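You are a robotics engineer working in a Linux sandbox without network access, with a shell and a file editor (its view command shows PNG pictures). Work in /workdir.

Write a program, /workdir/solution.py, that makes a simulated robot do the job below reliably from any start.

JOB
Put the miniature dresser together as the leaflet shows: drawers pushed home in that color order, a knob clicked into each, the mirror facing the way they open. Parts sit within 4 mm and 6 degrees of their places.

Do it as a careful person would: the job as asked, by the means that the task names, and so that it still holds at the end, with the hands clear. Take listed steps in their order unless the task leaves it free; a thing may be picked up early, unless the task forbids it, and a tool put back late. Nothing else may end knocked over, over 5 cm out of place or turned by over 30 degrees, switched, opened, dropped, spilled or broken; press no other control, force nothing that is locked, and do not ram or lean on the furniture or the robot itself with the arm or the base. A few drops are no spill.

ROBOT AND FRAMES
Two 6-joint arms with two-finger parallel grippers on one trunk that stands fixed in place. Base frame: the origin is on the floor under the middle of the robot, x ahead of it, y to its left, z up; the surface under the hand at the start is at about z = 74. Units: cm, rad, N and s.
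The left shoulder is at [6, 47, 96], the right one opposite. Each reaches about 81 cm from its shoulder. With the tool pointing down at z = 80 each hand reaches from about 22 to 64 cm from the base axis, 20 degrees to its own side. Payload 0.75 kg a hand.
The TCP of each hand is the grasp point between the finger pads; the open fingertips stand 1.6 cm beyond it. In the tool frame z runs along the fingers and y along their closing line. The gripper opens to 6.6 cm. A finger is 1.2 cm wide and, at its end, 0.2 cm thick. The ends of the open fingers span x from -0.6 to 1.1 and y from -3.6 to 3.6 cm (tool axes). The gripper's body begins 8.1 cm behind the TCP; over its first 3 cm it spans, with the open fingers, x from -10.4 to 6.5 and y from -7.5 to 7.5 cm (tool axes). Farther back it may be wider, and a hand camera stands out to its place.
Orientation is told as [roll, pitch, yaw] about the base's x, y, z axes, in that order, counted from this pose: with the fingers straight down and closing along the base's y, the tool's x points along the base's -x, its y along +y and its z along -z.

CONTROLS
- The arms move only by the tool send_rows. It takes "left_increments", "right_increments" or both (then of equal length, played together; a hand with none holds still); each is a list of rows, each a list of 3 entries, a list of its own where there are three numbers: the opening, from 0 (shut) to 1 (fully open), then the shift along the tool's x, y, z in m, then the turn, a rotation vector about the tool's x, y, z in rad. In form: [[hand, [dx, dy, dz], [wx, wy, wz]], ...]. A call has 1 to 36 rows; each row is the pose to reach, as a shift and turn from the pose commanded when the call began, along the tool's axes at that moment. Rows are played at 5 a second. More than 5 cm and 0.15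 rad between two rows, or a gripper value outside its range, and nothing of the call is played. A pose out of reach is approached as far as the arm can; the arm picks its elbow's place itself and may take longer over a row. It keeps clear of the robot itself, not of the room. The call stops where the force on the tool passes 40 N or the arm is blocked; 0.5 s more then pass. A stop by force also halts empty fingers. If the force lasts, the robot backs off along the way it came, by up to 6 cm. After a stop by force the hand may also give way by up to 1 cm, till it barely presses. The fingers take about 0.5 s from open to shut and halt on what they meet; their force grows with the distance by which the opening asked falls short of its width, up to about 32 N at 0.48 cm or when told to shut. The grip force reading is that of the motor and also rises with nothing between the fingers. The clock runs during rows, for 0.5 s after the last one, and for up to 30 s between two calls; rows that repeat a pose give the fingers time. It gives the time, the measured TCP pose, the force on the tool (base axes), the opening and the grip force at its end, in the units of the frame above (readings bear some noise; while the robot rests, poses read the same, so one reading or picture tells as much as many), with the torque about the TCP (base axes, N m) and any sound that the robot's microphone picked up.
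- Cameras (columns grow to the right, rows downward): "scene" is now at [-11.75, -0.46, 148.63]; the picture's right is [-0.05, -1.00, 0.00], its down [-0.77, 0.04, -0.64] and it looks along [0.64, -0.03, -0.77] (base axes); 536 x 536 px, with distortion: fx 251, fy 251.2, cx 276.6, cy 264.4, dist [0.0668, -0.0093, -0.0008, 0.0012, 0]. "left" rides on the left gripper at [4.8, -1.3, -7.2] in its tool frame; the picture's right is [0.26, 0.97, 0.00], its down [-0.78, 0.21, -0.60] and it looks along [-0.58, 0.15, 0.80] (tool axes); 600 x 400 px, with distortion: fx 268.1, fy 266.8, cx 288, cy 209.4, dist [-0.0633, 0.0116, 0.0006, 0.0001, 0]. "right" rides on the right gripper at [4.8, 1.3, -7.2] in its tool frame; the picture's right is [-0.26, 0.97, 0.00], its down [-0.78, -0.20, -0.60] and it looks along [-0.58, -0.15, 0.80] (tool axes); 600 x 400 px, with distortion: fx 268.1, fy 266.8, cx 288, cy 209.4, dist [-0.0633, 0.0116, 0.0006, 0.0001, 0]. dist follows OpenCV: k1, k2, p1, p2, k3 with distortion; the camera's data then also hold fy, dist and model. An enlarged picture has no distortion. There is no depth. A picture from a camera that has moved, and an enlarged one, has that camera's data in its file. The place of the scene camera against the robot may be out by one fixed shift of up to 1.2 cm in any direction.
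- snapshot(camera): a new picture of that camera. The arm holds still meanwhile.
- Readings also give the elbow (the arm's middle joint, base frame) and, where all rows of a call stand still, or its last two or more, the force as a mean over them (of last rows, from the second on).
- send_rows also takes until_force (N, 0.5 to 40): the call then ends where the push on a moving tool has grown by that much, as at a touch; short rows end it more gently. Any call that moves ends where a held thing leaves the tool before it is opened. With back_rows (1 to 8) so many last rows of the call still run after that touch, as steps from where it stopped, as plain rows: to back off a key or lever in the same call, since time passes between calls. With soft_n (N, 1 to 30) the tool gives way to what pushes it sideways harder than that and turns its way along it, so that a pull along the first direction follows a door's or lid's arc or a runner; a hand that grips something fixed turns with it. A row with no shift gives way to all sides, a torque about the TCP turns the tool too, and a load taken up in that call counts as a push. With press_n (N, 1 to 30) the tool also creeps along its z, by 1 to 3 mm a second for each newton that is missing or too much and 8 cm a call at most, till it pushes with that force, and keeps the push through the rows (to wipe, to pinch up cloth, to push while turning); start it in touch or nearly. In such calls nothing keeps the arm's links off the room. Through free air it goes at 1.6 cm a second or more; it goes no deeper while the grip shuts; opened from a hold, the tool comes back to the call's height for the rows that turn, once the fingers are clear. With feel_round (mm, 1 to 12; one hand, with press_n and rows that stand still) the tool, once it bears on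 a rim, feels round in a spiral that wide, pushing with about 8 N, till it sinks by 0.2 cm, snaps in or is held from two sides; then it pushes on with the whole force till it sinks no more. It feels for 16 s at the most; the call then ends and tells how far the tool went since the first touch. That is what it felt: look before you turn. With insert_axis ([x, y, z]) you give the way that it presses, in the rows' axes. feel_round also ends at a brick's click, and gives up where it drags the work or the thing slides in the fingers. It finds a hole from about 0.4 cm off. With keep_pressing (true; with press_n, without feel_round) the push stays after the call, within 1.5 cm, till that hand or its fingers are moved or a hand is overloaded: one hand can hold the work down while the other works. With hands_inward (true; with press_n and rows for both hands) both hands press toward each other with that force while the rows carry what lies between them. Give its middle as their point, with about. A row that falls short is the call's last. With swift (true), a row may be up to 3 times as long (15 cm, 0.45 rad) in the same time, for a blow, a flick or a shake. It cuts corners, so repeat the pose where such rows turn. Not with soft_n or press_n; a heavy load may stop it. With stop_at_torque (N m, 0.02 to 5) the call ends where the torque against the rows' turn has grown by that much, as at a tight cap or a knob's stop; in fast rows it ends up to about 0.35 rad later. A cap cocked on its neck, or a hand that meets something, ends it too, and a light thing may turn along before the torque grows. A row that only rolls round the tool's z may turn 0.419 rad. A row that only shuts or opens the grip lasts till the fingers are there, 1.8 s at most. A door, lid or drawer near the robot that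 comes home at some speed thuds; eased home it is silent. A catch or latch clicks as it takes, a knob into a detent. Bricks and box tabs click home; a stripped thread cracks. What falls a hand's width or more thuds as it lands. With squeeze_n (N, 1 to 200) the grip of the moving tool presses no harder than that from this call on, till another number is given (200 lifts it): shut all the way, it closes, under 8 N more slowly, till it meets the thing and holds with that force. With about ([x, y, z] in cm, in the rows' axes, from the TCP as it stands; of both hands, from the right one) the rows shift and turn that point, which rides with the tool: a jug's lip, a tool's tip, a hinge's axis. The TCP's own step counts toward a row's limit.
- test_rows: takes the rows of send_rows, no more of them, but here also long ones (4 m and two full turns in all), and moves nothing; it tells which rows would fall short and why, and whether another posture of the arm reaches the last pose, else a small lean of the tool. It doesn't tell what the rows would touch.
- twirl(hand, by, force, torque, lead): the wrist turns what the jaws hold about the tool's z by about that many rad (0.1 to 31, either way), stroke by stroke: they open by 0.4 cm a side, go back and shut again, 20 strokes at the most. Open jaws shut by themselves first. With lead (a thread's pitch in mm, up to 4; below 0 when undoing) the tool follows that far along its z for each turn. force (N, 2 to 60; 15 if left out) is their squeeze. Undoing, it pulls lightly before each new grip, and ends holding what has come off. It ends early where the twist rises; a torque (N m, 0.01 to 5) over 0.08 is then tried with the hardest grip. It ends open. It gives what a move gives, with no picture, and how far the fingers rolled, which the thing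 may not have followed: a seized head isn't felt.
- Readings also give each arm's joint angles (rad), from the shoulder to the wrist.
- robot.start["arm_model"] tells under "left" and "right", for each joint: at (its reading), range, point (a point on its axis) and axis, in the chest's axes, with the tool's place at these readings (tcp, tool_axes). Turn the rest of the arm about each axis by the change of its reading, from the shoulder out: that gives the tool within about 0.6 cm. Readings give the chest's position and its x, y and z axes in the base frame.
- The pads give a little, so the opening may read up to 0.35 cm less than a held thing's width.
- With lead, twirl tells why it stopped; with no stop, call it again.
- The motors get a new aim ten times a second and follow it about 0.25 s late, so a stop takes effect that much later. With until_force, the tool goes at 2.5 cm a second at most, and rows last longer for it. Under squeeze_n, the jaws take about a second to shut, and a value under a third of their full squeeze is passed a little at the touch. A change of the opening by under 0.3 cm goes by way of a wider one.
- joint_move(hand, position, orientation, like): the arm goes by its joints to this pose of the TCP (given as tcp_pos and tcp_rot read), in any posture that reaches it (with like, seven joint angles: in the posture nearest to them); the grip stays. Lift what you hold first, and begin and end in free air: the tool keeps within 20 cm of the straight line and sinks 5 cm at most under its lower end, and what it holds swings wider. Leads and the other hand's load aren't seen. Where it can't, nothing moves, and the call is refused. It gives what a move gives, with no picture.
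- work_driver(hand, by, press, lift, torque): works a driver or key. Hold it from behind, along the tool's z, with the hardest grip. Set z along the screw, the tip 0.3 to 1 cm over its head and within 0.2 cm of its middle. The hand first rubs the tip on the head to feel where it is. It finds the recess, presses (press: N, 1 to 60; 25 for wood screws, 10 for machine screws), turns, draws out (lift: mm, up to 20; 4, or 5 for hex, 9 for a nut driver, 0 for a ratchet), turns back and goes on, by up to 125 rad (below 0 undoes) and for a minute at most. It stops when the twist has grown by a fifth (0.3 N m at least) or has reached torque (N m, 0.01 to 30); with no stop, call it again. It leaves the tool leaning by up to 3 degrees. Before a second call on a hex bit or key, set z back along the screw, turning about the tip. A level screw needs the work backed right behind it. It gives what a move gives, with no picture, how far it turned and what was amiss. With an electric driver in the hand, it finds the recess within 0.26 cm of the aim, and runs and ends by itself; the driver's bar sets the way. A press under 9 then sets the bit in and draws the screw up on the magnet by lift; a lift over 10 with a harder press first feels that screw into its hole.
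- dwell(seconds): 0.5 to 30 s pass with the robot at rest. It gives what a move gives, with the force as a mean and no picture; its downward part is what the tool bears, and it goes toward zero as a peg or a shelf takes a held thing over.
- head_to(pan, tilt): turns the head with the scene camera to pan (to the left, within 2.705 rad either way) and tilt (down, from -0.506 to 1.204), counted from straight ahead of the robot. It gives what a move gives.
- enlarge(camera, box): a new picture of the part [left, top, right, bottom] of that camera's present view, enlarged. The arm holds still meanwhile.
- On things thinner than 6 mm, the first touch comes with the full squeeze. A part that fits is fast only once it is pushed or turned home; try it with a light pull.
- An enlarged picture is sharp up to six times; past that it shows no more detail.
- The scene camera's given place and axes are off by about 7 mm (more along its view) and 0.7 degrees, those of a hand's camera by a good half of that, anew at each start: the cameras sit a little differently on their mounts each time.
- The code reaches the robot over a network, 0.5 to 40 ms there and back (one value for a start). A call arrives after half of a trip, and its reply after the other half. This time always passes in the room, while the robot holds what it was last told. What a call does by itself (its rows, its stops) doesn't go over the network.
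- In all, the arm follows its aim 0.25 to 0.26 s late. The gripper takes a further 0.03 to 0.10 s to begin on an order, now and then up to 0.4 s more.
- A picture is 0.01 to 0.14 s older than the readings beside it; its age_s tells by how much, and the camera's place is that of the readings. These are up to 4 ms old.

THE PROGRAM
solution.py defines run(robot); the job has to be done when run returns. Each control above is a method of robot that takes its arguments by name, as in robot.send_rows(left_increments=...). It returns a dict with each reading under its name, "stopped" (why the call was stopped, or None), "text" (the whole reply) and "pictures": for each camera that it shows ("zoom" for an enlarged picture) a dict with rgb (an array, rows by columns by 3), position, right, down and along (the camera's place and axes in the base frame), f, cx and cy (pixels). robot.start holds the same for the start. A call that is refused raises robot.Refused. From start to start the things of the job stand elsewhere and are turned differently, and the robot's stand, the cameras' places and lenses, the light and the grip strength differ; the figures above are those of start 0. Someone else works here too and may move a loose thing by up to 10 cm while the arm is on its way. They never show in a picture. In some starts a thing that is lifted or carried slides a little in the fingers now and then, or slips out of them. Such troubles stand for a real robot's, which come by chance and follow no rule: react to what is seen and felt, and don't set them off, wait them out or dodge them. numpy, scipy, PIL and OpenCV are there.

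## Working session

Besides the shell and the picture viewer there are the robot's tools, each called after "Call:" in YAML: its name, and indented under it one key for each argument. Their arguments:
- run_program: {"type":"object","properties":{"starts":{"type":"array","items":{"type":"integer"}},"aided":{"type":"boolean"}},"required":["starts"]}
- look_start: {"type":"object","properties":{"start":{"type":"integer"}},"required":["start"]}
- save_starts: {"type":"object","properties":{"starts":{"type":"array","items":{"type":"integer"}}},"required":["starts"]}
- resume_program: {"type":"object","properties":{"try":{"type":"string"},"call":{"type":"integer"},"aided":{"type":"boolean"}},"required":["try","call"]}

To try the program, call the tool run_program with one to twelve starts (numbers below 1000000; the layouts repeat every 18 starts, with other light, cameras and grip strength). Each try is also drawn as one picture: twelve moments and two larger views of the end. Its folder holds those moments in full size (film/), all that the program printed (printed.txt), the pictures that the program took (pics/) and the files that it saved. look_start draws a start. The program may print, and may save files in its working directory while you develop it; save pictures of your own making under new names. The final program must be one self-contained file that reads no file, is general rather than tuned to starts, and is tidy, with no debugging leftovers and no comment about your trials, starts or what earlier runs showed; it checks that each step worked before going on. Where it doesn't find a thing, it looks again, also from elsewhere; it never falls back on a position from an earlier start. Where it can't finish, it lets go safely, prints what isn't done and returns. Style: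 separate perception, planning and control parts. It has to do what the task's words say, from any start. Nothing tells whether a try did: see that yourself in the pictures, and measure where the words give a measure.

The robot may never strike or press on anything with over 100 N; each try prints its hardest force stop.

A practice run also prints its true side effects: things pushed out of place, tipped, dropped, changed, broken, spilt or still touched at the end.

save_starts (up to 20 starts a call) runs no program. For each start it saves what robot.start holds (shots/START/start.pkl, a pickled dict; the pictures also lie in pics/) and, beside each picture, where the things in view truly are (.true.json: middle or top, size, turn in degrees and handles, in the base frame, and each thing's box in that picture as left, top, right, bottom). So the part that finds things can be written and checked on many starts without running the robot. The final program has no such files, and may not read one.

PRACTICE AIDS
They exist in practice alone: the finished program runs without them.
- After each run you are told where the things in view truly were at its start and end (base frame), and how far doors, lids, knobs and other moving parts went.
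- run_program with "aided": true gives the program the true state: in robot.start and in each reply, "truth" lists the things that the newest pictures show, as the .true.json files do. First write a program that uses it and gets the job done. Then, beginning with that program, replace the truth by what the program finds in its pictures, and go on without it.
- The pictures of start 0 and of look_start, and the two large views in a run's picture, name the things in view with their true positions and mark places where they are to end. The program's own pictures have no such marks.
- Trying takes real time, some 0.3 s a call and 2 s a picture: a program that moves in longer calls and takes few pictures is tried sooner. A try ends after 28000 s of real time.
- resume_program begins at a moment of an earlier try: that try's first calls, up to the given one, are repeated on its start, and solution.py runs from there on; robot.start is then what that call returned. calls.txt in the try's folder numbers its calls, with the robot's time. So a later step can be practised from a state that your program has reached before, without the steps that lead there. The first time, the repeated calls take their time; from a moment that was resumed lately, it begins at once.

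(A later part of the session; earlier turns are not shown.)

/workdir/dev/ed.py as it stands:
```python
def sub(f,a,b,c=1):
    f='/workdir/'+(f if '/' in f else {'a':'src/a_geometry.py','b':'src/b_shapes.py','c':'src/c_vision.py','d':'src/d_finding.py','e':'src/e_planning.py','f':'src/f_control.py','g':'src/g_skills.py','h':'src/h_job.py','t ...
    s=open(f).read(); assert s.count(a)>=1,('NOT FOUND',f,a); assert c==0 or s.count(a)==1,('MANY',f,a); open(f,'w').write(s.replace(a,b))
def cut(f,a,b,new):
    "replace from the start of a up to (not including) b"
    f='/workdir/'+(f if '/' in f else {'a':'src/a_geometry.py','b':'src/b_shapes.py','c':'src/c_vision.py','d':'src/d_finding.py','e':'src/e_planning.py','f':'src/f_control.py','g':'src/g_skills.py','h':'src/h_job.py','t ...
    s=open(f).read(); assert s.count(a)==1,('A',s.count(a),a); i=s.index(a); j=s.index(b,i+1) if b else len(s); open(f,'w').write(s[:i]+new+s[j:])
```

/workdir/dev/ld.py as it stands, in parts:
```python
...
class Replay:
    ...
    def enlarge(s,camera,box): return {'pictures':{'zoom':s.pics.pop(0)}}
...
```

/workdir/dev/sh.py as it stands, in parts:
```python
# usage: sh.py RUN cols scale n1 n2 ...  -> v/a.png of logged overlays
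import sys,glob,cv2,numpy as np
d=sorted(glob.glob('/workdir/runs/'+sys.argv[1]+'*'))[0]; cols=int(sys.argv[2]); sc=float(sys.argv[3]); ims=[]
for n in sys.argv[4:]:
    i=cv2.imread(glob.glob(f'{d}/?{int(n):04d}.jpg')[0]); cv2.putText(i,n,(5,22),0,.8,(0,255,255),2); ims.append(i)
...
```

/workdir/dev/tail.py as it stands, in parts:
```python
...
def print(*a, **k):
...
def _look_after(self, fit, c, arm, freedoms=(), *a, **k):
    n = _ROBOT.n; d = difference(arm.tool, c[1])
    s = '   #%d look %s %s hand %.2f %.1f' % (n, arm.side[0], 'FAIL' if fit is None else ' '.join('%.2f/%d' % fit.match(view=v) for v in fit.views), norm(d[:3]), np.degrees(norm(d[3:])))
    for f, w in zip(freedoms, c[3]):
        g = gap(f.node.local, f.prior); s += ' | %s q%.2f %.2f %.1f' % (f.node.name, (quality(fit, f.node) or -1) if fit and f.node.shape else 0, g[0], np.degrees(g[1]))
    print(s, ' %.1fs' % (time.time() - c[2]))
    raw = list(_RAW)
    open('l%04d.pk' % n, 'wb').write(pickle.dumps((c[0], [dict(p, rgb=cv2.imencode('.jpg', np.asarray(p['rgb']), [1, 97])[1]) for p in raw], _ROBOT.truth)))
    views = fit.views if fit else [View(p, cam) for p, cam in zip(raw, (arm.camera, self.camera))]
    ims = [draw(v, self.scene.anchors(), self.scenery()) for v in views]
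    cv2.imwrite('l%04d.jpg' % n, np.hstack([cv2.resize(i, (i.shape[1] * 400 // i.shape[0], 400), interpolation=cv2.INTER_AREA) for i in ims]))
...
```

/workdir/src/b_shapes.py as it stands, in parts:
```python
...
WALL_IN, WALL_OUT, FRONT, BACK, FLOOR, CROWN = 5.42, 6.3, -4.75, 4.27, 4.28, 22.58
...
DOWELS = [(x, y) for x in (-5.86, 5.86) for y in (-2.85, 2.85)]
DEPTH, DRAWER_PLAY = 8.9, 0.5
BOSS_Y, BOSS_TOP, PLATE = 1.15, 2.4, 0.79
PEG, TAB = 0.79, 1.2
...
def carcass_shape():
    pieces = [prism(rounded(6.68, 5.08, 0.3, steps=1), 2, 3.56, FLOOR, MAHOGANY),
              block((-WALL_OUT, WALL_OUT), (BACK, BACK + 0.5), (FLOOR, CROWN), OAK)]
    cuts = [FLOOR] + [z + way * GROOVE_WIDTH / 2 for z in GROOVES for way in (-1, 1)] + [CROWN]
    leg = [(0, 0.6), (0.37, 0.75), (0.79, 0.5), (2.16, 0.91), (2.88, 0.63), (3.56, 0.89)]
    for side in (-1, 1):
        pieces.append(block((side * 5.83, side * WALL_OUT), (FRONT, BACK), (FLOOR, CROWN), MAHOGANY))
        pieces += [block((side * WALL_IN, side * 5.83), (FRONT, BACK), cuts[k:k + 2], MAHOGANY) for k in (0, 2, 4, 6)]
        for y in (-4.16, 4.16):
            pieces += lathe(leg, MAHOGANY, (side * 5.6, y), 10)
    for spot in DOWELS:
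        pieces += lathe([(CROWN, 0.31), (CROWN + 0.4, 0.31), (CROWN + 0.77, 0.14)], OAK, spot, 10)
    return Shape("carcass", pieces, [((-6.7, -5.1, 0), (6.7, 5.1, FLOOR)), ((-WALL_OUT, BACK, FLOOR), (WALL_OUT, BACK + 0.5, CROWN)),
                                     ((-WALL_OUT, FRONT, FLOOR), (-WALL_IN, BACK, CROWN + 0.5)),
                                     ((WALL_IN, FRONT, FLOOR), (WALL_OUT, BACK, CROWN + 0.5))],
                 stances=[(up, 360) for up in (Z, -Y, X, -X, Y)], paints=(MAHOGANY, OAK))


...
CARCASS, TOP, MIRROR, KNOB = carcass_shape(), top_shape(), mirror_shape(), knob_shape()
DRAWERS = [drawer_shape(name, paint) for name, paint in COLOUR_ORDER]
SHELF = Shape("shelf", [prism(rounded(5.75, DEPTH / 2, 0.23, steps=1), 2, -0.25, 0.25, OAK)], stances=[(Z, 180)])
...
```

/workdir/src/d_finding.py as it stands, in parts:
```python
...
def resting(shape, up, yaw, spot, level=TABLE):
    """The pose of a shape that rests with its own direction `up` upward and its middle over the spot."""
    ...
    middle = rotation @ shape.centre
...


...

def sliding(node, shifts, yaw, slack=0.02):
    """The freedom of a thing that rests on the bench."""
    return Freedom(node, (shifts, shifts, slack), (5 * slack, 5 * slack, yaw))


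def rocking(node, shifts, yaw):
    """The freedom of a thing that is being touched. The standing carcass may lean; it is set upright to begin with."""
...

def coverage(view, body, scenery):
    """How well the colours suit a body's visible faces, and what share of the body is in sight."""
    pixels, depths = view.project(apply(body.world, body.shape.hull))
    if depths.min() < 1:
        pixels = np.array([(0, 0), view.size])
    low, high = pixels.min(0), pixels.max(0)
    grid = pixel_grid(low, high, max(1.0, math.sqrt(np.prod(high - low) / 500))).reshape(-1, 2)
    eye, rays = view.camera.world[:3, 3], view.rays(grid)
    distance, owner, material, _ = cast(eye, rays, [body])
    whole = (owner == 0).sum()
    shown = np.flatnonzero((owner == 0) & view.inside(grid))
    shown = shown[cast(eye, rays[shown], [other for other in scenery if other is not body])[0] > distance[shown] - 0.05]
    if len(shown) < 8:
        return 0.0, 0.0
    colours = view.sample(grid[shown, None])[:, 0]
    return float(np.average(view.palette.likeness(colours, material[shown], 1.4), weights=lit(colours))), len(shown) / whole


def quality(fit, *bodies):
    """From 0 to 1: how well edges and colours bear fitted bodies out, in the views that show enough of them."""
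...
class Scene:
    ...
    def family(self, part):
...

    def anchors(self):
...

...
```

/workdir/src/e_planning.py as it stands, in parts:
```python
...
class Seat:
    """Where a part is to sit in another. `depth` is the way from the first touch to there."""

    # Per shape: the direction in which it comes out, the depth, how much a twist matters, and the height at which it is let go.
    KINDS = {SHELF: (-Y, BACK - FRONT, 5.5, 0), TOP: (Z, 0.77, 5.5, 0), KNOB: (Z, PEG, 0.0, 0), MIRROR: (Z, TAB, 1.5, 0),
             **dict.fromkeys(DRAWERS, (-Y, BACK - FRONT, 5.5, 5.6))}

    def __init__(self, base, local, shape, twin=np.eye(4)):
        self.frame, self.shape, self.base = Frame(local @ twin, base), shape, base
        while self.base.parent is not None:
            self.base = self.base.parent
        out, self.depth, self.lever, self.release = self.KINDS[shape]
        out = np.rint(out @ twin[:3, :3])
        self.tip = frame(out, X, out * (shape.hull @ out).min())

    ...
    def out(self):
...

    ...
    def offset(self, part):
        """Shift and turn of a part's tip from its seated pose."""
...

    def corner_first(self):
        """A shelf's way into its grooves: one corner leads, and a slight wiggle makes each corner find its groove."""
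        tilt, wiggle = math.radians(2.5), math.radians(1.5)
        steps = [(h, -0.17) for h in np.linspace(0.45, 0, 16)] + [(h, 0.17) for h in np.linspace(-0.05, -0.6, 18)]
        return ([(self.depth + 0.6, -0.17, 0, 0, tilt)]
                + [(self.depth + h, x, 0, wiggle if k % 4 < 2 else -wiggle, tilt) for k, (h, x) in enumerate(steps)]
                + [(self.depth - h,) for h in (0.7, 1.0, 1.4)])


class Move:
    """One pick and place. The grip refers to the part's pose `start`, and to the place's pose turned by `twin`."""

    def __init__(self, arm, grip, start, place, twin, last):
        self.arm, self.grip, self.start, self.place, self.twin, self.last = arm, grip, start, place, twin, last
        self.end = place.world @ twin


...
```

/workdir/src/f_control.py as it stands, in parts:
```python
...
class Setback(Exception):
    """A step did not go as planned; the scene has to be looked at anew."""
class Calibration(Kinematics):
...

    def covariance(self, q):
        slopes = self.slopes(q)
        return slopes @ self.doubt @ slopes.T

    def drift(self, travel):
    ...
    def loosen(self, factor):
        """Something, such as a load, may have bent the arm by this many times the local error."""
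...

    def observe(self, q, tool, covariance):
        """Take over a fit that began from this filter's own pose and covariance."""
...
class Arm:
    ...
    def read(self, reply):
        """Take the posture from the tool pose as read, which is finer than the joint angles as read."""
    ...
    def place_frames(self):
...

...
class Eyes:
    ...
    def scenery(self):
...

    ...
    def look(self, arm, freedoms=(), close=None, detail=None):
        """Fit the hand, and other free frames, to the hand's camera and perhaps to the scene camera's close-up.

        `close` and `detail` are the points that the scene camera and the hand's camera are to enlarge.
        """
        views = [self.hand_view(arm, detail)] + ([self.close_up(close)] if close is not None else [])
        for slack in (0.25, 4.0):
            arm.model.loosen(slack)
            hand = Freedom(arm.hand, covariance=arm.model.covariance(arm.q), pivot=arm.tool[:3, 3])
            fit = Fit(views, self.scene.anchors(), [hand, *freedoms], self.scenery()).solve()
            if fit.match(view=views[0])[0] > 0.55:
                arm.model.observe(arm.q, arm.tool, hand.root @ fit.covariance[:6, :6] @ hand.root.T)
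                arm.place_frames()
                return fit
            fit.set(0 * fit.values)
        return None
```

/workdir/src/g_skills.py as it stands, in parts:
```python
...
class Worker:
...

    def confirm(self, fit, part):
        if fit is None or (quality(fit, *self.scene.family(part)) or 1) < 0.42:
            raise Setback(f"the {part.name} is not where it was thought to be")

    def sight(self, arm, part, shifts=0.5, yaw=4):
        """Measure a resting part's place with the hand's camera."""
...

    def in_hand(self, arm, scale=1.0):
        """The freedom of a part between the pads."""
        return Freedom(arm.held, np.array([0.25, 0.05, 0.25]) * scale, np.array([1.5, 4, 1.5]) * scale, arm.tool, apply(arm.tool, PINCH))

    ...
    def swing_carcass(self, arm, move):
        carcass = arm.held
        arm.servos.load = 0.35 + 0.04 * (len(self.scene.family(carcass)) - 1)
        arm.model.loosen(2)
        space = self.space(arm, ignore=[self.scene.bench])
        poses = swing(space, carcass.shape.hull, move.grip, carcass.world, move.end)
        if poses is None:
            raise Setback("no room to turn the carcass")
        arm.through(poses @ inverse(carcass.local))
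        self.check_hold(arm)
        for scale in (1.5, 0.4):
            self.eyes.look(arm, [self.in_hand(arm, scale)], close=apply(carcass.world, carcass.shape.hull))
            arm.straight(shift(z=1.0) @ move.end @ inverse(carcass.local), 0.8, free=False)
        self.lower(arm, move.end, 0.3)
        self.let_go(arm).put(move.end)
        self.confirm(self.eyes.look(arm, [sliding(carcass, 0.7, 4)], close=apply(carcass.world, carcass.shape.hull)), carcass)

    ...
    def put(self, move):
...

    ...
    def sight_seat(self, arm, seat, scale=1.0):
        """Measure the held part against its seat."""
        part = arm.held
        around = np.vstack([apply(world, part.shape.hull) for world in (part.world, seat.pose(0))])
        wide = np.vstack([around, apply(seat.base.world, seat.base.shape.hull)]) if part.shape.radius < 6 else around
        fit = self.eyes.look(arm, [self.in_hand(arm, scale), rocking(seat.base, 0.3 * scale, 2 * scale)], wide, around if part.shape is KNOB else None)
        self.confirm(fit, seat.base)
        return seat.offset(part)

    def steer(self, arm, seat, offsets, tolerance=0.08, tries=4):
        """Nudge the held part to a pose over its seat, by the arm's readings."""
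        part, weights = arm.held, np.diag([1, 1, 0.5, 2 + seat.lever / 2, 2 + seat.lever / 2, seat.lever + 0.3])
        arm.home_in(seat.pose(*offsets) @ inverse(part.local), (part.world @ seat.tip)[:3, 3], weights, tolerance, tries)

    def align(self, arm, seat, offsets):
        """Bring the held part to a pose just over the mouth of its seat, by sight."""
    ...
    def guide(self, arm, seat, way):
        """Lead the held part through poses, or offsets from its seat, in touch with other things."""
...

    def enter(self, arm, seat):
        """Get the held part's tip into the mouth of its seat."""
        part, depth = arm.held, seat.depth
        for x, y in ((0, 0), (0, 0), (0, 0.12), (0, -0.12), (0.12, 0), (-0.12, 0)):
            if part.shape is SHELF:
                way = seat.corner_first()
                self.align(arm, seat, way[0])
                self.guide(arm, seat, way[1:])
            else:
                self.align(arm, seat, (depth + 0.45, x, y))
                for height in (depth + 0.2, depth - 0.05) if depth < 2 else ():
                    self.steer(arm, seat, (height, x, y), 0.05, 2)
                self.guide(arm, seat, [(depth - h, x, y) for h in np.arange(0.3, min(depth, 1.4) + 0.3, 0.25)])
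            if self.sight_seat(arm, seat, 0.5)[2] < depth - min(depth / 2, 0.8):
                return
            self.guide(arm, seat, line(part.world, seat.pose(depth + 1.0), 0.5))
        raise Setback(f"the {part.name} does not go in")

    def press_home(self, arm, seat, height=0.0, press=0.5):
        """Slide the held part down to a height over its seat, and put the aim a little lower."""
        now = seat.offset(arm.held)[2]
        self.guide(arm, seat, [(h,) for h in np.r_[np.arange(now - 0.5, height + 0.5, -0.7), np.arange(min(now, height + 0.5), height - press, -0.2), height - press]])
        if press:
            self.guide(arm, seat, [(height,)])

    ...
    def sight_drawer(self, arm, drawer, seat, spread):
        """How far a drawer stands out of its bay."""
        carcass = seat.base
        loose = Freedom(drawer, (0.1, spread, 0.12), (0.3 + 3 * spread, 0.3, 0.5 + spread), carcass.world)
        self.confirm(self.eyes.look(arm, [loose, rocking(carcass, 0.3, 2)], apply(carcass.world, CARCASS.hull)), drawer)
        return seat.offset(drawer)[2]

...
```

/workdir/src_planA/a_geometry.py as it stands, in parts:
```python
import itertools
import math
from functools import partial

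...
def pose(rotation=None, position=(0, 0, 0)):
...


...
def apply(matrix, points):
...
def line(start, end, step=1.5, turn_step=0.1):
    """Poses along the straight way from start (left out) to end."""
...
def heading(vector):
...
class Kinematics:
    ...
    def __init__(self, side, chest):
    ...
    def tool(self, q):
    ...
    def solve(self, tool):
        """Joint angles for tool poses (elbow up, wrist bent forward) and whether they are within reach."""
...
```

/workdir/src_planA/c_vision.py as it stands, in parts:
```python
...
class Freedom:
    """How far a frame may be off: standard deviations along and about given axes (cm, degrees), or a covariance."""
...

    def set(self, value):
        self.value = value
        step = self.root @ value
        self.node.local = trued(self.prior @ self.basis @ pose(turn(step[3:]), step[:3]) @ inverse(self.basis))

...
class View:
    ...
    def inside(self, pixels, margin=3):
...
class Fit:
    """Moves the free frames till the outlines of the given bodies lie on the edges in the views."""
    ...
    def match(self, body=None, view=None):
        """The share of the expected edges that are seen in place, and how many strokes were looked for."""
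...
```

```bash
cd /workdir && cat dev/ed.py dev/build.py dev/off.py dev/ld.py; sed -n 1,200p src/a_geometry.py | grep -n "^def \|^class \|    def " | head -60
```

```text
def sub(f,a,b,c=1):
    f='/workdir/'+(f if '/' in f else {'a':'src/a_geometry.py','b':'src/b_shapes.py','c':'src/c_vision.py','d':'src/d_finding.py','e':'src/e_planning.py','f':'src/f_control.py','g':'src/g_skills.py','h':'src/h_job.py','t':'dev/tail.py'}[f])
    s=open(f).read(); assert s.count(a)>=1,('NOT FOUND',f,a); assert c==0 or s.count(a)==1,('MANY',f,a); open(f,'w').write(s.replace(a,b))
def cut(f,a,b,new):
    "replace from the start of a up to (not including) b"
    f='/workdir/'+(f if '/' in f else {'a':'src/a_geometry.py','b':'src/b_shapes.py','c':'src/c_vision.py','d':'src/d_finding.py','e':'src/e_planning.py','f':'src/f_control.py','g':'src/g_skills.py','h':'src/h_job.py','t':'dev/tail.py'}[f])
    s=open(f).read(); assert s.count(a)==1,('A',s.count(a),a); i=s.index(a); j=s.index(b,i+1) if b else len(s); open(f,'w').write(s[:i]+new+s[j:])
# usage: build.py final | build.py [stop=N] [from=RUN:STEP] [exp=file]
import sys,glob,base64,pickle
src=''.join(open(f).read() for f in sorted(glob.glob('/workdir/src/*.py')))
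if sys.argv[1:]!=['final']:
    o=dict(a.split('=') for a in sys.argv[1:]); DEV={'quiet':1}
    if 'stop' in o: DEV['stop']=int(o['stop'])
    if 'from' in o:
        r,k=o['from'].split(':'); d=glob.glob('/workdir/runs/'+r+'*')[0]; b=open(f'{d}/c{int(k):02d}.pk','rb').read()
        DEV.update(state=base64.b64encode(b).decode(),first=int(o.get('first',k))); print('resume',d.split('/')[-1],'call',pickle.loads(b)[0])
    src+=open('/workdir/dev/tail.py').read()+'DEV = %r\n'%DEV
    if 'exp' in o: src+=open(o['exp']).read()
compile(src,'solution.py','exec'); open('/workdir/solution.py','w').write(src)
# offline planning on true layouts
exec(open('/workdir/dev/ld.py').read())
import copy
def truth_of(s):
    L=[t for f in sorted(glob.glob(f'/workdir/shots/{s}/pics/*.true.json')) for t in json.load(open(f))['things']]
    p=f'/workdir/runs/006_start{s}/survey.pkl'; out=[]
    if os.path.exists(p):
        t=pickle.load(open(p,'rb'))['truth']; L+=t if isinstance(t,list) else t['things']
    for t in L:
        if not any(u['name']==t['name'] and np.linalg.norm(np.array(u['centre'])-t['centre'])<1 for u in out): out.append(t)
    return out
class Fake:
    def __init__(s,n): s.start=pickle.load(open(f'/workdir/shots/{n}/start.pkl','rb'))
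def park(W):
    for a in W.arms:
        a.q=a.motors.solve(pose(TOOL_DOWN,np.multiply(W.PARK,(1,-a.motors.sign,1))))[0]; a.aim=a.q.copy(); a.place_frames()
def make(n):
    job=Job(Fake(n)); S=job.scene; park(job.worker); knobs=iter(S.knobs)
    for t in truth_of(n):
        nm=t['name']; c=np.array(t['centre']); R=turn(Z*np.radians(t.get('yaw',0)))
        b=None
        if 'miniature' in nm:
            b=S.carcass
            if t['tilt']>45: R=R@turn(-X*np.radians(t['tilt']))
        elif 'dresser top' in nm: b=S.top
        elif 'drawer' in nm: b=[d for d in S.drawers if d.name in nm][0]; R=R@turn(-X*np.pi/2)
        elif 'copper knob' in nm:
            b=next(knobs)
            if t['tilt']>170: R=R@turn(X*np.pi)
            elif t['tilt']>20: R=resting(KNOB,KNOB.stances[2][0],np.radians(t['yaw']),c)[:3,:3]
        elif 'mirror' in nm:
            b=S.mirror; S.rack.put(shift(c[0]+8.88,c[1],74)); S.holder.put(shift(c[0]+1.03,c[1]-14.5,74)); S.sill.put(shift(c[0]+8.88+14.6,c[1],74))
            for s,x in zip(S.shelves,RACK_SLOTS[1:]): s.put(S.rack.world@shift(x,0,.2+DEPTH/2)@spin(Z,-np.pi/2)@spin(X,-np.pi/2))
            S.known+=[S.rack,S.holder,S.sill,*S.shelves]
        if b: b.put(pose(R,c-R@b.shape.centre)); S.known.append(b)
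    r=S.rack.world[:3,3]; C=S.CELLS
    S.bare=(C[...,0]>r[0]-22.3)&(C[...,0]<r[0]+15)&(C[...,1]>r[1]-25)&(Obstacles([S.rack,S.holder]).distance(np.insert(C,2,74.5,-1))>.8)
    S.clutter=[Frame(shift(r[0]+x,r[1]+y,74),None,Shape('clutter',[block((0,a),(0,b),(0,7.5),UNKNOWN)])) for x,y,a,b in ((-10,53,8,25),(1,57,11,22))]
    return job
# offline: loads all of src + tail; helpers to load logged looks/surveys/checkpoints
import glob,sys,json,os
for _f in sorted(glob.glob('/workdir/src/*.py'))+['/workdir/dev/tail.py']:
    _s=open(_f).read()
    if _f.endswith('tail.py'): _s=_s[:_s.index('def wrap_method')]
    exec(compile(_s,_f,'exec'))
print=_print
def rd(r): return sorted(glob.glob('/workdir/runs/'+r+'*'))[0]
def ck(r,k): return loads(pickle.load(open(f'{rd(r)}/c{k:02d}.pk','rb'))[1])
class Replay:
    def __init__(s,pics): s.pics=[dict(p,rgb=cv2.imdecode(p['rgb'],1)) for p in pics]
    def snapshot(s,camera): return {'pictures':{camera:s.pics.pop(0)}}
    def enlarge(s,camera,box): return {'pictures':{'zoom':s.pics.pop(0)}}
def lk(r,n):
    "-> job, arm, freedoms, args, kwargs, truth; job.worker.eyes.look(arm,freedoms,*args,**kwargs) replays it"
    global _ROBOT
    b,pics,truth=pickle.load(open(f'{rd(r)}/l{n:04d}.pk','rb')); _ROBOT=Replay(pics); return (*loads(b),truth)
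def sv(r,n):
    "-> job, view, truth"
    b,pics,truth=pickle.load(open(f'{rd(r)}/s{n:04d}.pk','rb')); job=loads(b); E=job.worker.eyes
    return job,View(Replay(pics).pics[0],E.camera,E.palette),truth
def sheet(ims,cols,out='/workdir/v/a.png',sc=1):
    H=max(i.shape[0] for i in ims); W=max(i.shape[1] for i in ims)
    ims=[cv2.copyMakeBorder(i,0,H-i.shape[0],0,W-i.shape[1],0) for i in ims]
    while len(ims)%cols: ims.append(np.zeros((H,W,3),np.uint8))
    im=np.vstack([np.hstack(ims[i:i+cols]) for i in range(0,len(ims),cols)])
    cv2.imwrite(out,cv2.resize(im,None,fx=sc,fy=sc,interpolation=cv2.INTER_AREA))
TOPPED=CARCASS
Scene.cluttered=np.zeros(Scene.CELLS.shape[:2],bool); Scene.clutter=[]
18:def unit(v):
23:def norm(v):
27:def skew(v):
31:def turn(vector):
40:def turn_vector(matrix):
44:def pose(rotation=None, position=(0, 0, 0)):
52:def shift(x=0.0, y=0.0, z=0.0):
56:def spin(axis, angle):
60:def inverse(matrix):
64:def trued(matrix):
70:def apply(matrix, points):
74:def frame(z_axis, x_hint, position=(0, 0, 0)):
81:def moved(matrix, step):
86:def difference(target, source):
91:def gap(a, b):
97:def line(start, end, step=1.5, turn_step=0.1):
104:def heading(vector):
108:def wrap(angle):
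123:def axis_turns(axis, angles):
133:class Kinematics:
136:    def __init__(self, side, chest):
141:    def from_reading(self, angles):
145:    def to_reading(self, q):
149:    def links(self, q):
163:    def tool(self, q):
166:    def jacobian(self, q):
171:    def solve(self, tool):
```

```bash
cd /workdir && head -16 src/a_geometry.py && cat > /tmp/e1.py <<'EOF'
exec(open('/workdir/dev/ed.py').read())
sub('a','import itertools\n','import copy\nimport itertools\n')
sub('c','''    def set(self, value):
        self.value = value
        step =''','''    def widened(self, factor):
        wider = copy.copy(self)
        wider.root = factor * self.root
        return wider

    def set(self, value):
        self.value = value
        step =''')
cut('d','def sliding(node','def coverage(','''def sliding(node, shifts, yaw, slack=0.02, lean=0.0):
    """The freedom of a thing that rests on the bench. The standing carcass is set upright; if touched, it may lean."""
    world = node.world
    if node.shape is not CARCASS or world[2, 2] < 0.98:
        return Freedom(node, (shifts, shifts, slack), (5 * slack, 5 * slack, yaw))
    node.put(resting(CARCASS, Z, heading(world[:, 0]), world[:2, 3]))
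    return Freedom(node, (shifts, shifts, slack), (5 * slack + lean, 5 * slack + lean / 2, yaw), node.world, apply(node.world, (0, LEG_Y, 0)))


''')
sub('b','DEPTH, DRAWER_PLAY = 8.9, 0.5','DEPTH, DRAWER_PLAY, LEG_Y, OVERHANG = 8.9, 0.5, 4.16, 0.7')
sub('b','for y in (-4.16, 4.16):','for y in (-LEG_Y, LEG_Y):')
sub('f','''    def covariance(self, q):
        slopes = self.slopes(q)
        return slopes @ self.doubt @ slopes.T
''','''    def covariance(self, q, slack=0.0):
        slopes = self.slopes(q)
        return slopes @ self.doubt @ slopes.T + np.diag((slack * self.SPREAD[self.LOCAL]) ** 2)
''')
cut('f','''        for slack in (0.25, 4.0):''',None,'''        arm.model.loosen(0.25)
        best = (0.42, None, None, None)
        for slack, spread in [(0, 1)] + [(0, 3)] * bool(freedoms) + [(4, 2)]:
            hand = Freedom(arm.hand, covariance=arm.model.covariance(arm.q, slack), pivot=arm.tool[:3, 3])
            fit = Fit(views, self.scene.anchors(), [hand, *(freedom.widened(spread) for freedom in freedoms)], self.scenery()).solve()
            scores = [fit.match(view=views[0])[0] - 0.13] + [quality(fit, *self.scene.family(freedom.node)) for freedom in freedoms]
            score = min(score for score in scores if score is not None) - 0.05 * (spread > 1)
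            best = max(best, (score, fit, fit.values, slack), key=lambda entry: entry[0])
            fit.set(0 * fit.values)
            if score > 0.55:
                break
        _, fit, values, slack = best
        if fit is not None:
            fit.set(values)
            root = fit.freedoms[0].root
            arm.model.loosen(slack)
            arm.model.observe(arm.q, arm.tool, root @ fit.covariance[:6, :6] @ root.T)
            arm.place_frames()
        return fit
''')
sub('f','''        `close` and `detail` are the points that the scene camera and the hand's camera are to enlarge.
''','''        `close` and `detail` are the points that the scene camera and the hand's camera are to enlarge. A poor
        fit is tried again with wider freedoms. If none is borne out, nothing changes and the result is None.
''')
cut('g','    def confirm(self, fit, part):','    def in_hand(','''    def sight(self, arm, part, shifts=0.5, yaw=4, close=None):
        """Measure a resting part's place with the hand's camera."""
        if self.eyes.look(arm, [sliding(part, shifts, yaw)], close) is None:
            raise Setback(f"the {part.name} is not where it was thought to be")

''')
sub('g','''        self.confirm(self.eyes.look(arm, [sliding(carcass, 0.7, 4)], close=apply(carcass.world, carcass.shape.hull)), carcass)''','''        self.sight(arm, carcass, 0.7, 4, apply(carcass.world, carcass.shape.hull))''')
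cut('g','''        fit = self.eyes.look(arm, [self.in_hand(arm, scale), rocking''','    def steer(','''        freedoms = [self.in_hand(arm, scale), sliding(seat.base, 0.3 * scale, 2 * scale, 0.04, 0.6)]
        if self.eyes.look(arm, freedoms, wide, around if part.shape is KNOB else None) is None:
            raise Setback(f"the {part.name} and its seat are not where they were thought to be")
        return seat.offset(part)

''')
cut('g','    def enter(self, arm, seat):','    def press_home(','''    def enter(self, arm, seat):
        """Get the held part's tip into the mouth of its seat."""
        part = arm.held
        for x, y in ((0, 0), (0, 0), (0, 0.12), (0, -0.12), (0.12, 0), (-0.12, 0)):
            stops, way = seat.way_in(x, y)
            self.align(arm, seat, stops[0])
            for offsets in stops[1:]:
                self.steer(arm, seat, offsets, 0.05, 2)
            self.guide(arm, seat, way)
            with suppress(Setback):
                if self.sight_seat(arm, seat, 0.5)[2] < seat.inside:
                    return
            self.guide(arm, seat, line(part.world, seat.pose(seat.depth + 1.0), 0.5))
        raise Setback(f"the {part.name} does not go in")

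''')
sub('a','from functools import partial','from contextlib import suppress\nfrom functools import partial')
sub('g','''        self.confirm(self.eyes.look(arm, [loose, rocking(carcass, 0.3, 2)], apply(carcass.world, CARCASS.hull)), drawer)
''','''        if self.eyes.look(arm, [loose, sliding(carcass, 0.3, 2)], apply(carcass.world, CARCASS.hull)) is None:
            raise Setback(f"the {drawer.name} drawer is not where it was thought to be")
''')
cut('e','''    """Where a part is to sit in another. `depth`''','''    def __init__(self, base, local, shape, twin''','''    """Where a part is to sit in another. Heights count from there, along the way by which the part comes out."""

    # Per shape: the direction out; the heights of the first touch, of being surely inside, and of letting go; how much a twist matters.
    KINDS = {SHELF: (-Y, BACK - FRONT, 8.2, 0, 5.5), TOP: (Z, 0.77, 0.38, 0, 5.5), KNOB: (Z, PEG, 0.4, 0, 0.0), MIRROR: (Z, TAB, 0.6, 0, 1.5),
             **dict.fromkeys(DRAWERS, (-Y, BACK - FRONT + OVERHANG, 8.2, 5.6, 5.5))}

''')
sub('e','out, self.depth, self.lever, self.release = self.KINDS[shape]','out, self.depth, self.inside, self.release, self.lever = self.KINDS[shape]')
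cut('e','    def corner_first(self):','class Move:','''    def way_in(self, x, y):
        """The offsets at which the part halts before the mouth, and those that then lead it inside.

        A shelf leads with one corner, and a wiggle makes each corner find its groove. A drawer goes round in small circles.
        """
        depth = self.depth
        if self.shape is SHELF:
            tilt, wiggle = math.radians(2.5), math.radians(1.5)
            steps = [(h, -0.17) for h in np.linspace(0.45, 0, 16)] + [(h, 0.17) for h in np.linspace(-0.05, -0.6, 18)]
            way = [(depth + h, x + side, y, wiggle if k % 4 < 2 else -wiggle, tilt) for k, (h, side) in enumerate(steps)]
            return [(depth + 0.6, x - 0.17, y, 0, tilt)], way + [(depth - h,) for h in (0.7, 1.0, 1.4)]
        if self.shape in DRAWERS:
            turns = np.linspace(0, 3, 25)
            circles = np.minimum(0.1 + 0.1 * turns, 0.28) * np.exp(2j * np.pi * turns)
            way = [(8.6 - 0.3 * done, x + spot.real, y + 0.7 * spot.imag) for done, spot in zip(turns, circles)]
            return [(depth + 0.45, x, y), (depth - 0.5, x, y)], [(8.9, x, y), *way, (7.65,), (7.6,)]
        return [(depth + h, x, y) for h in (0.45, 0.2, -0.05)], [(depth - h, x, y) for h in np.arange(0.3, depth + 0.3, 0.25)]


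''')
sub('t',"(quality(fit, f.node) or -1)","(quality(fit, *self.scene.family(f.node)) or -1)")
sub('t',"    print(s, ' %.1fs' % (time.time() - c[2]))","    print(s, ' %.1fs' % (time.time() - c[2]), 'WIDE' * bool(fit and freedoms and fit.freedoms[1].root[0, 0] > 1.1 * freedoms[0].root[0, 0]))")
EOF
python /tmp/e1.py && grep -n "rocking\|confirm\|corner_first" src/*.py; python dev/build.py from=018_start1:8 stop=12
```

```text
import itertools
import math
from functools import partial

import cv2
import numpy as np
from scipy.spatial import ConvexHull
from scipy.spatial.transform import Rotation

# ======================================================================================
# Geometry (centimetres and radians; poses are 4 x 4 matrices in the base frame)
# ======================================================================================

X, Y, Z = np.eye(3)
TABLE = 74.0

resume 018_start1 call 260
```

Call:
resume_program:
  try: "018_start1"
  call: 260
  aided: true

```text
start 1: the program ran to its end; ended at 485 s after 65 calls; force stops 2, the hardest at 43 N; side effects: none; picture: runs/020_start1/film.png
truly, at the start (base frame, cm): miniature dresser middle [49.8, -2.2, 85.7], turned -90.0 degrees; shelf board middle [40.0, -18.7, 78.6], turned -90.0 degrees; shelf board middle [46.0, -18.7, 78.6], turned -90.0 degrees; shelf board middle [52.0, -18.7, 78.6], turned -90.0 degrees; dresser top middle [49.4, -32.7, 75.2], turned -2.0 degrees; oval mirror middle [34.0, -18.7, 78.3], turned -90.0 degrees; blue drawer middle [40.3, 14.9, 78.4], turned -176.0 degrees; teal drawer middle [48.6, 23.1, 78.4], turned -8.0 degrees; green drawer middle [33.3, 26.4, 78.4], turned -172.0 degrees; cream drawer middle [53.3, 12.2, 78.4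], turned -102.0 degrees; copper knob middle [27.9, -29.1, 75.4], turned 157.0 degrees; copper knob middle [36.3, -40.7, 75.4], turned -108.0 degrees; copper knob middle [36.4, -0.9, 75.4], turned -36.0 degrees; copper knob middle [29.0, -16.3, 75.4], turned 127.0 degrees; leaflet middle [64.1, 13.8, 99.5], turned -90.0 degrees; door key middle [36.3, 37.5, 77.5], turned -90.0 degrees
truly, at the end (base frame, cm): miniature dresser middle [37.9, -2.1, 85.7], turned -90.0 degrees; shelf board middle [37.6, -2.0, 82.7], turned 90.0 degrees; shelf board middle [37.6, -2.1, 87.4], turned -90.0 degrees; shelf board middle [37.6, -2.1, 92.1], turned -90.0 degrees; dresser top middle [37.8, -2.1, 97.8], turned -90.0 degrees; oval mirror middle [34.0, -18.7, 78.3], turned -90.0 degrees; blue drawer middle [40.3, 14.9, 78.4], turned -176.0 degrees; teal drawer middle [48.6, 23.1, 78.4], turned -8.0 degrees; green drawer middle [30.5, 27.5, 78.4], turned 130.0 degrees; cream drawer middle [37.6, -2.2, 94.4], turned -90.0 degrees; copper knob middle [27.9, -29.1, 75.4], turned 157.0 degrees; copper knob middle [36.3, -40.7, 75.4], turned -108.0 degrees; copper knob middle [37.5, -30.8, 75.8], turned 55.0 degrees; copper knob middle [29.0, -16.3, 75.4], turned 127.0 degrees; door key middle [36.3, 37.5, 77.5], turned -90.0 degrees; thumb nut middle [33.0, 44.0, 74.8], turned 90.0 degrees
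Traceback (most recent call last):
  File "solution.py", line 2235, in bring
    move = self.fetch(part, [Seat(base, local, part.shape).place()], stops)
  File "solution.py", line 2163, in fetch
    self.take(part, move)
    ~~~~~~~~~^^^^^^^^^^^^
  File "solution.py", line 2103, in take
    self.pinch(arm, part, grip, part)
    ~~~~~~~~~~^^^^^^^^^^^^^^^^^^^^^^^
  File "solution.py", line 2097, in pinch
    raise Setback(f"the fingers missed the {part.name}")
<run_path>.Setback: the fingers missed the green

== end #325 t=485 real=148
```

```bash
cd /workdir && cat runs/020_start1/trace.txt | cut -c1-170; ls runs/020_start1/*.jpg
```

```text
== 8 fit the cream drawer  #260 t=0 real=0
   plan cream left last=True from [53. 11. 83.] along [ 0.18 -0.03 -0.98] to [28. -3. 94.] along [0.99 0.   0.17] cam [-0.  1. -0.] 1.0s
   #262 look l 0.84/248 hand 0.06 0.3 | cream q0.80 0.02 0.1  1.4s 
   #267 fingers (0,) -> 4.16
   #271 look l 0.81/224 0.90/598 hand 0.14 0.2 | cream q0.71 0.24 0.6 | carcass q0.89 0.06 0.1  3.4s 
        seen [-0.28 -0.06 11.39 -0.3  -0.06 -0.24]
   #272 guide [-0.15 -0.06 10.04 -0.19  0.34 -0.54] [-0.8, 12.0, 3.4] w4.16
   #276 steer [-0.    0.27 10.08  0.74  0.32  0.06] [-0.1, 12.0, 3.5] w4.16
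   #278 look l 0.81/228 0.89/628 hand 0.03 0.1 | cream q0.67 0.00 0.1 | carcass q0.90 0.07 0.1  2.6s 
        seen [ 0.    0.26 10.07  0.81  0.35  0.08]
   #278 steer [ 0.    0.26 10.07  0.81  0.35  0.08] [-0.1, 12.0, 3.5] w4.16
   #280 steer [ 0.1   0.19  9.18  0.28 -0.37 -0.14] [-1.7, -13.0, -6.8] w4.16
   #281 guide [-0.05  0.15  7.55 -0.23  0.11  0.04] [-1.3, -12.9, -7.8] w4.12
   #283 look l 0.78/214 0.88/560 hand 0.03 0.0 | cream q0.62 0.03 1.4 | carcass q0.88 0.03 0.1  2.6s 
        seen [-0.    0.36  7.51  1.14 -0.22 -0.02]
   #284 guide [ 0.12  0.08  3.22  0.15 -0.35  0.09] [-1.3, 8.7, 4.2] w4.09
   #286 look l 0.85/179 0.87/499 hand 0.07 0.3 | cream q0.72 0.04 1.0 | carcass q0.90 0.06 0.1  2.5s 
        seen [ 0.11  0.12  3.15  0.77 -0.26  0.22]
   #287 fingers (6.2,) -> 6.20
   #291 look l 0.86/246 0.87/631 hand 0.05 0.2 | cream q0.74 0.09 1.0 | carcass q0.83 0.02 0.1  2.5s 
   #296 look l 0.79/261 0.87/565 hand 0.06 0.1 | cream q0.88 0.25 0.8 | carcass q0.82 0.03 0.0  2.5s 
   #300 survey missing [] moved [] 3.0s
== 9 fit the green drawer  #300 t=449 real=99
   plan green left last=False from [34. 26. 84.] along [-0.17 -0.03 -0.98] to [31. 26. 84.] along [-0.11  0.13 -0.98] cam [-0.65  0.74  0.17] 0.3s
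   #302 look l 0.91/214 hand 0.04 0.2 | green q0.97 0.03 0.1  1.1s 
   #306 fingers (0,) -> 3.99
   #309 look l 0.92/241 hand 0.04 0.1 | green q0.95 0.01 0.6  1.3s 
   #311 fingers (5.8,) -> 5.78
   #313 look l 0.90/305 hand 0.07 0.1 | green q0.98 0.05 0.2  1.2s 
   #317 survey missing [] moved [] 3.5s
   plan green left last=True from [32. 22. 80.] along [ 0.66  0.57 -0.5 ] to [31.  2. 92.] along [ 0.5   0.   -0.87] cam [-0.87 -0.01 -0.5 ] 0.3s
   #319 look l 0.83/321 hand 0.04 0.1 | green q0.91 0.02 0.2  1.2s 
   #321 look l 0.82/309 hand 0.03 0.1 | green q0.90 0.01 0.0  1.2s 
   #323 STOP stopped in row 3 (left hand): the force on the tool passed its limit at 43 N (the readings are from after the stop); the commanded pose is now the measured o
   #323 TEXT stops so far: 1, the hardest at 43 N
   #324 STOP stopped in row 2 (left hand): the force on the tool passed its limit at 40 N (the readings are from after the stop); the commanded pose is now the measured o
   #324 TEXT stops so far: 2, the hardest at 43 N
   #325 TEXT stops so far: 2, the hardest at 43 N
   #325 fingers (0,) -> 0.00
Traceback (most recent call last):
  File "solution.py", line 2235, in bring
    move = self.fetch(part, [Seat(base, local, part.shape).place()], stops)
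  File "solution.py", line 2163, in fetch
    self.take(part, move)
    ~~~~~~~~~^^^^^^^^^^^^
  File "solution.py", line 2103, in take
    self.pinch(arm, part, grip, part)
    ~~~~~~~~~~^^^^^^^^^^^^^^^^^^^^^^^
  File "solution.py", line 2097, in pinch
    raise Setback(f"the fingers missed the {part.name}")
<run_path>.Setback: the fingers missed the green

== end #325 t=485 real=148
runs/020_start1/l0262.jpg
runs/020_start1/l0271.jpg
runs/020_start1/l0278.jpg
runs/020_start1/l0283.jpg
runs/020_start1/l0286.jpg
runs/020_start1/l0291.jpg
runs/020_start1/l0296.jpg
runs/020_start1/l0302.jpg
runs/020_start1/l0309.jpg
runs/020_start1/l0313.jpg
runs/020_start1/l0319.jpg
runs/020_start1/l0321.jpg
runs/020_start1/s0300.jpg
runs/020_start1/s0317.jpg
```

```bash
cd /workdir && python dev/sh.py 020_start1 2 1.0 319 321; python - <<'EOF'
import pickle,numpy as np
np.set_printoptions(precision=2,suppress=True,linewidth=170)
S,L=pickle.load(open('/workdir/runs/020_start1/log.pkl','rb'))
for n,name,k,r in L:
    if n>=318 and name=='send_rows': print(n,len(k['left_increments']),r['left_tcp_pos'],r['left_tcp_rot'],r['left_ft_force'],r['left_moment'],r['left_joint angles'],r['left_elbow'],r['stopped'] and r['stopped'][:300])
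EOF
ls runs/020_start1/film
```

```text
318 26 [29.35, 19.81, 87.57] [-0.047, 1.056, -2.477] [-2.3, 2.7, 3.1] [-0.03, 0.0, 0.2] [1.311, 0.501, 0.0, 1.895, -0.902, 1.471, -0.684] [11.0, 28.0, 119.51] None
320 4 [29.83, 20.04, 87.67] [-0.068, 1.053, -2.501] [-0.3, -1.7, 3.3] [0.14, 0.08, 0.13] [1.297, 0.496, 0.0, 1.899, -0.909, 1.464, -0.703] [11.29, 28.19, 119.5] None
322 8 [32.36, 22.61, 85.69] [-0.079, 1.054, -2.51] [-0.1, -1.9, 4.6] [0.16, 0.05, 0.07] [1.216, 0.513, 0.0, 1.97, -0.977, 1.372, -0.667] [12.9, 28.3, 119.19] None
323 3 [32.98, 22.67, 84.02] [0.023, 1.1, -2.433] [0.7, 0.6, 0.3] [-0.06, -0.05, -0.07] [1.216, 0.572, 0.0, 1.981, -1.045, 1.353, -0.559] [13.39, 27.1, 118.01] stopped in row 3 (left hand): the force on the tool passed its limit at 43 N (the readings are from after the stop); the commanded pose is now the measured one
324 2 [33.53, 21.32, 83.94] [0.086, 1.093, -2.377] [1.5, -5.8, -0.9] [0.09, -0.17, -0.01] [1.216, 0.593, 0.0, 1.93, -1.047, 1.354, -0.557] [13.5, 26.6, 117.51] stopped in row 2 (left hand): the force on the tool passed its limit at 40 N (the readings are from after the stop); the commanded pose is now the measured one
325 1 [33.52, 21.35, 83.96] [0.086, 1.093, -2.377] [1.2, -0.1, -0.2] [-0.13, 0.04, -0.15] [1.216, 0.593, 0.0, 1.93, -1.047, 1.354, -0.557] [13.5, 26.6, 117.51] None
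00_387s.png
01_387s.png
02_409s.png
03_409s.png
04_432s.png
05_432s.png
06_456s.png
07_456s.png
08_481s.png
09_481s.png
10_485s.png
11_485s.png
```

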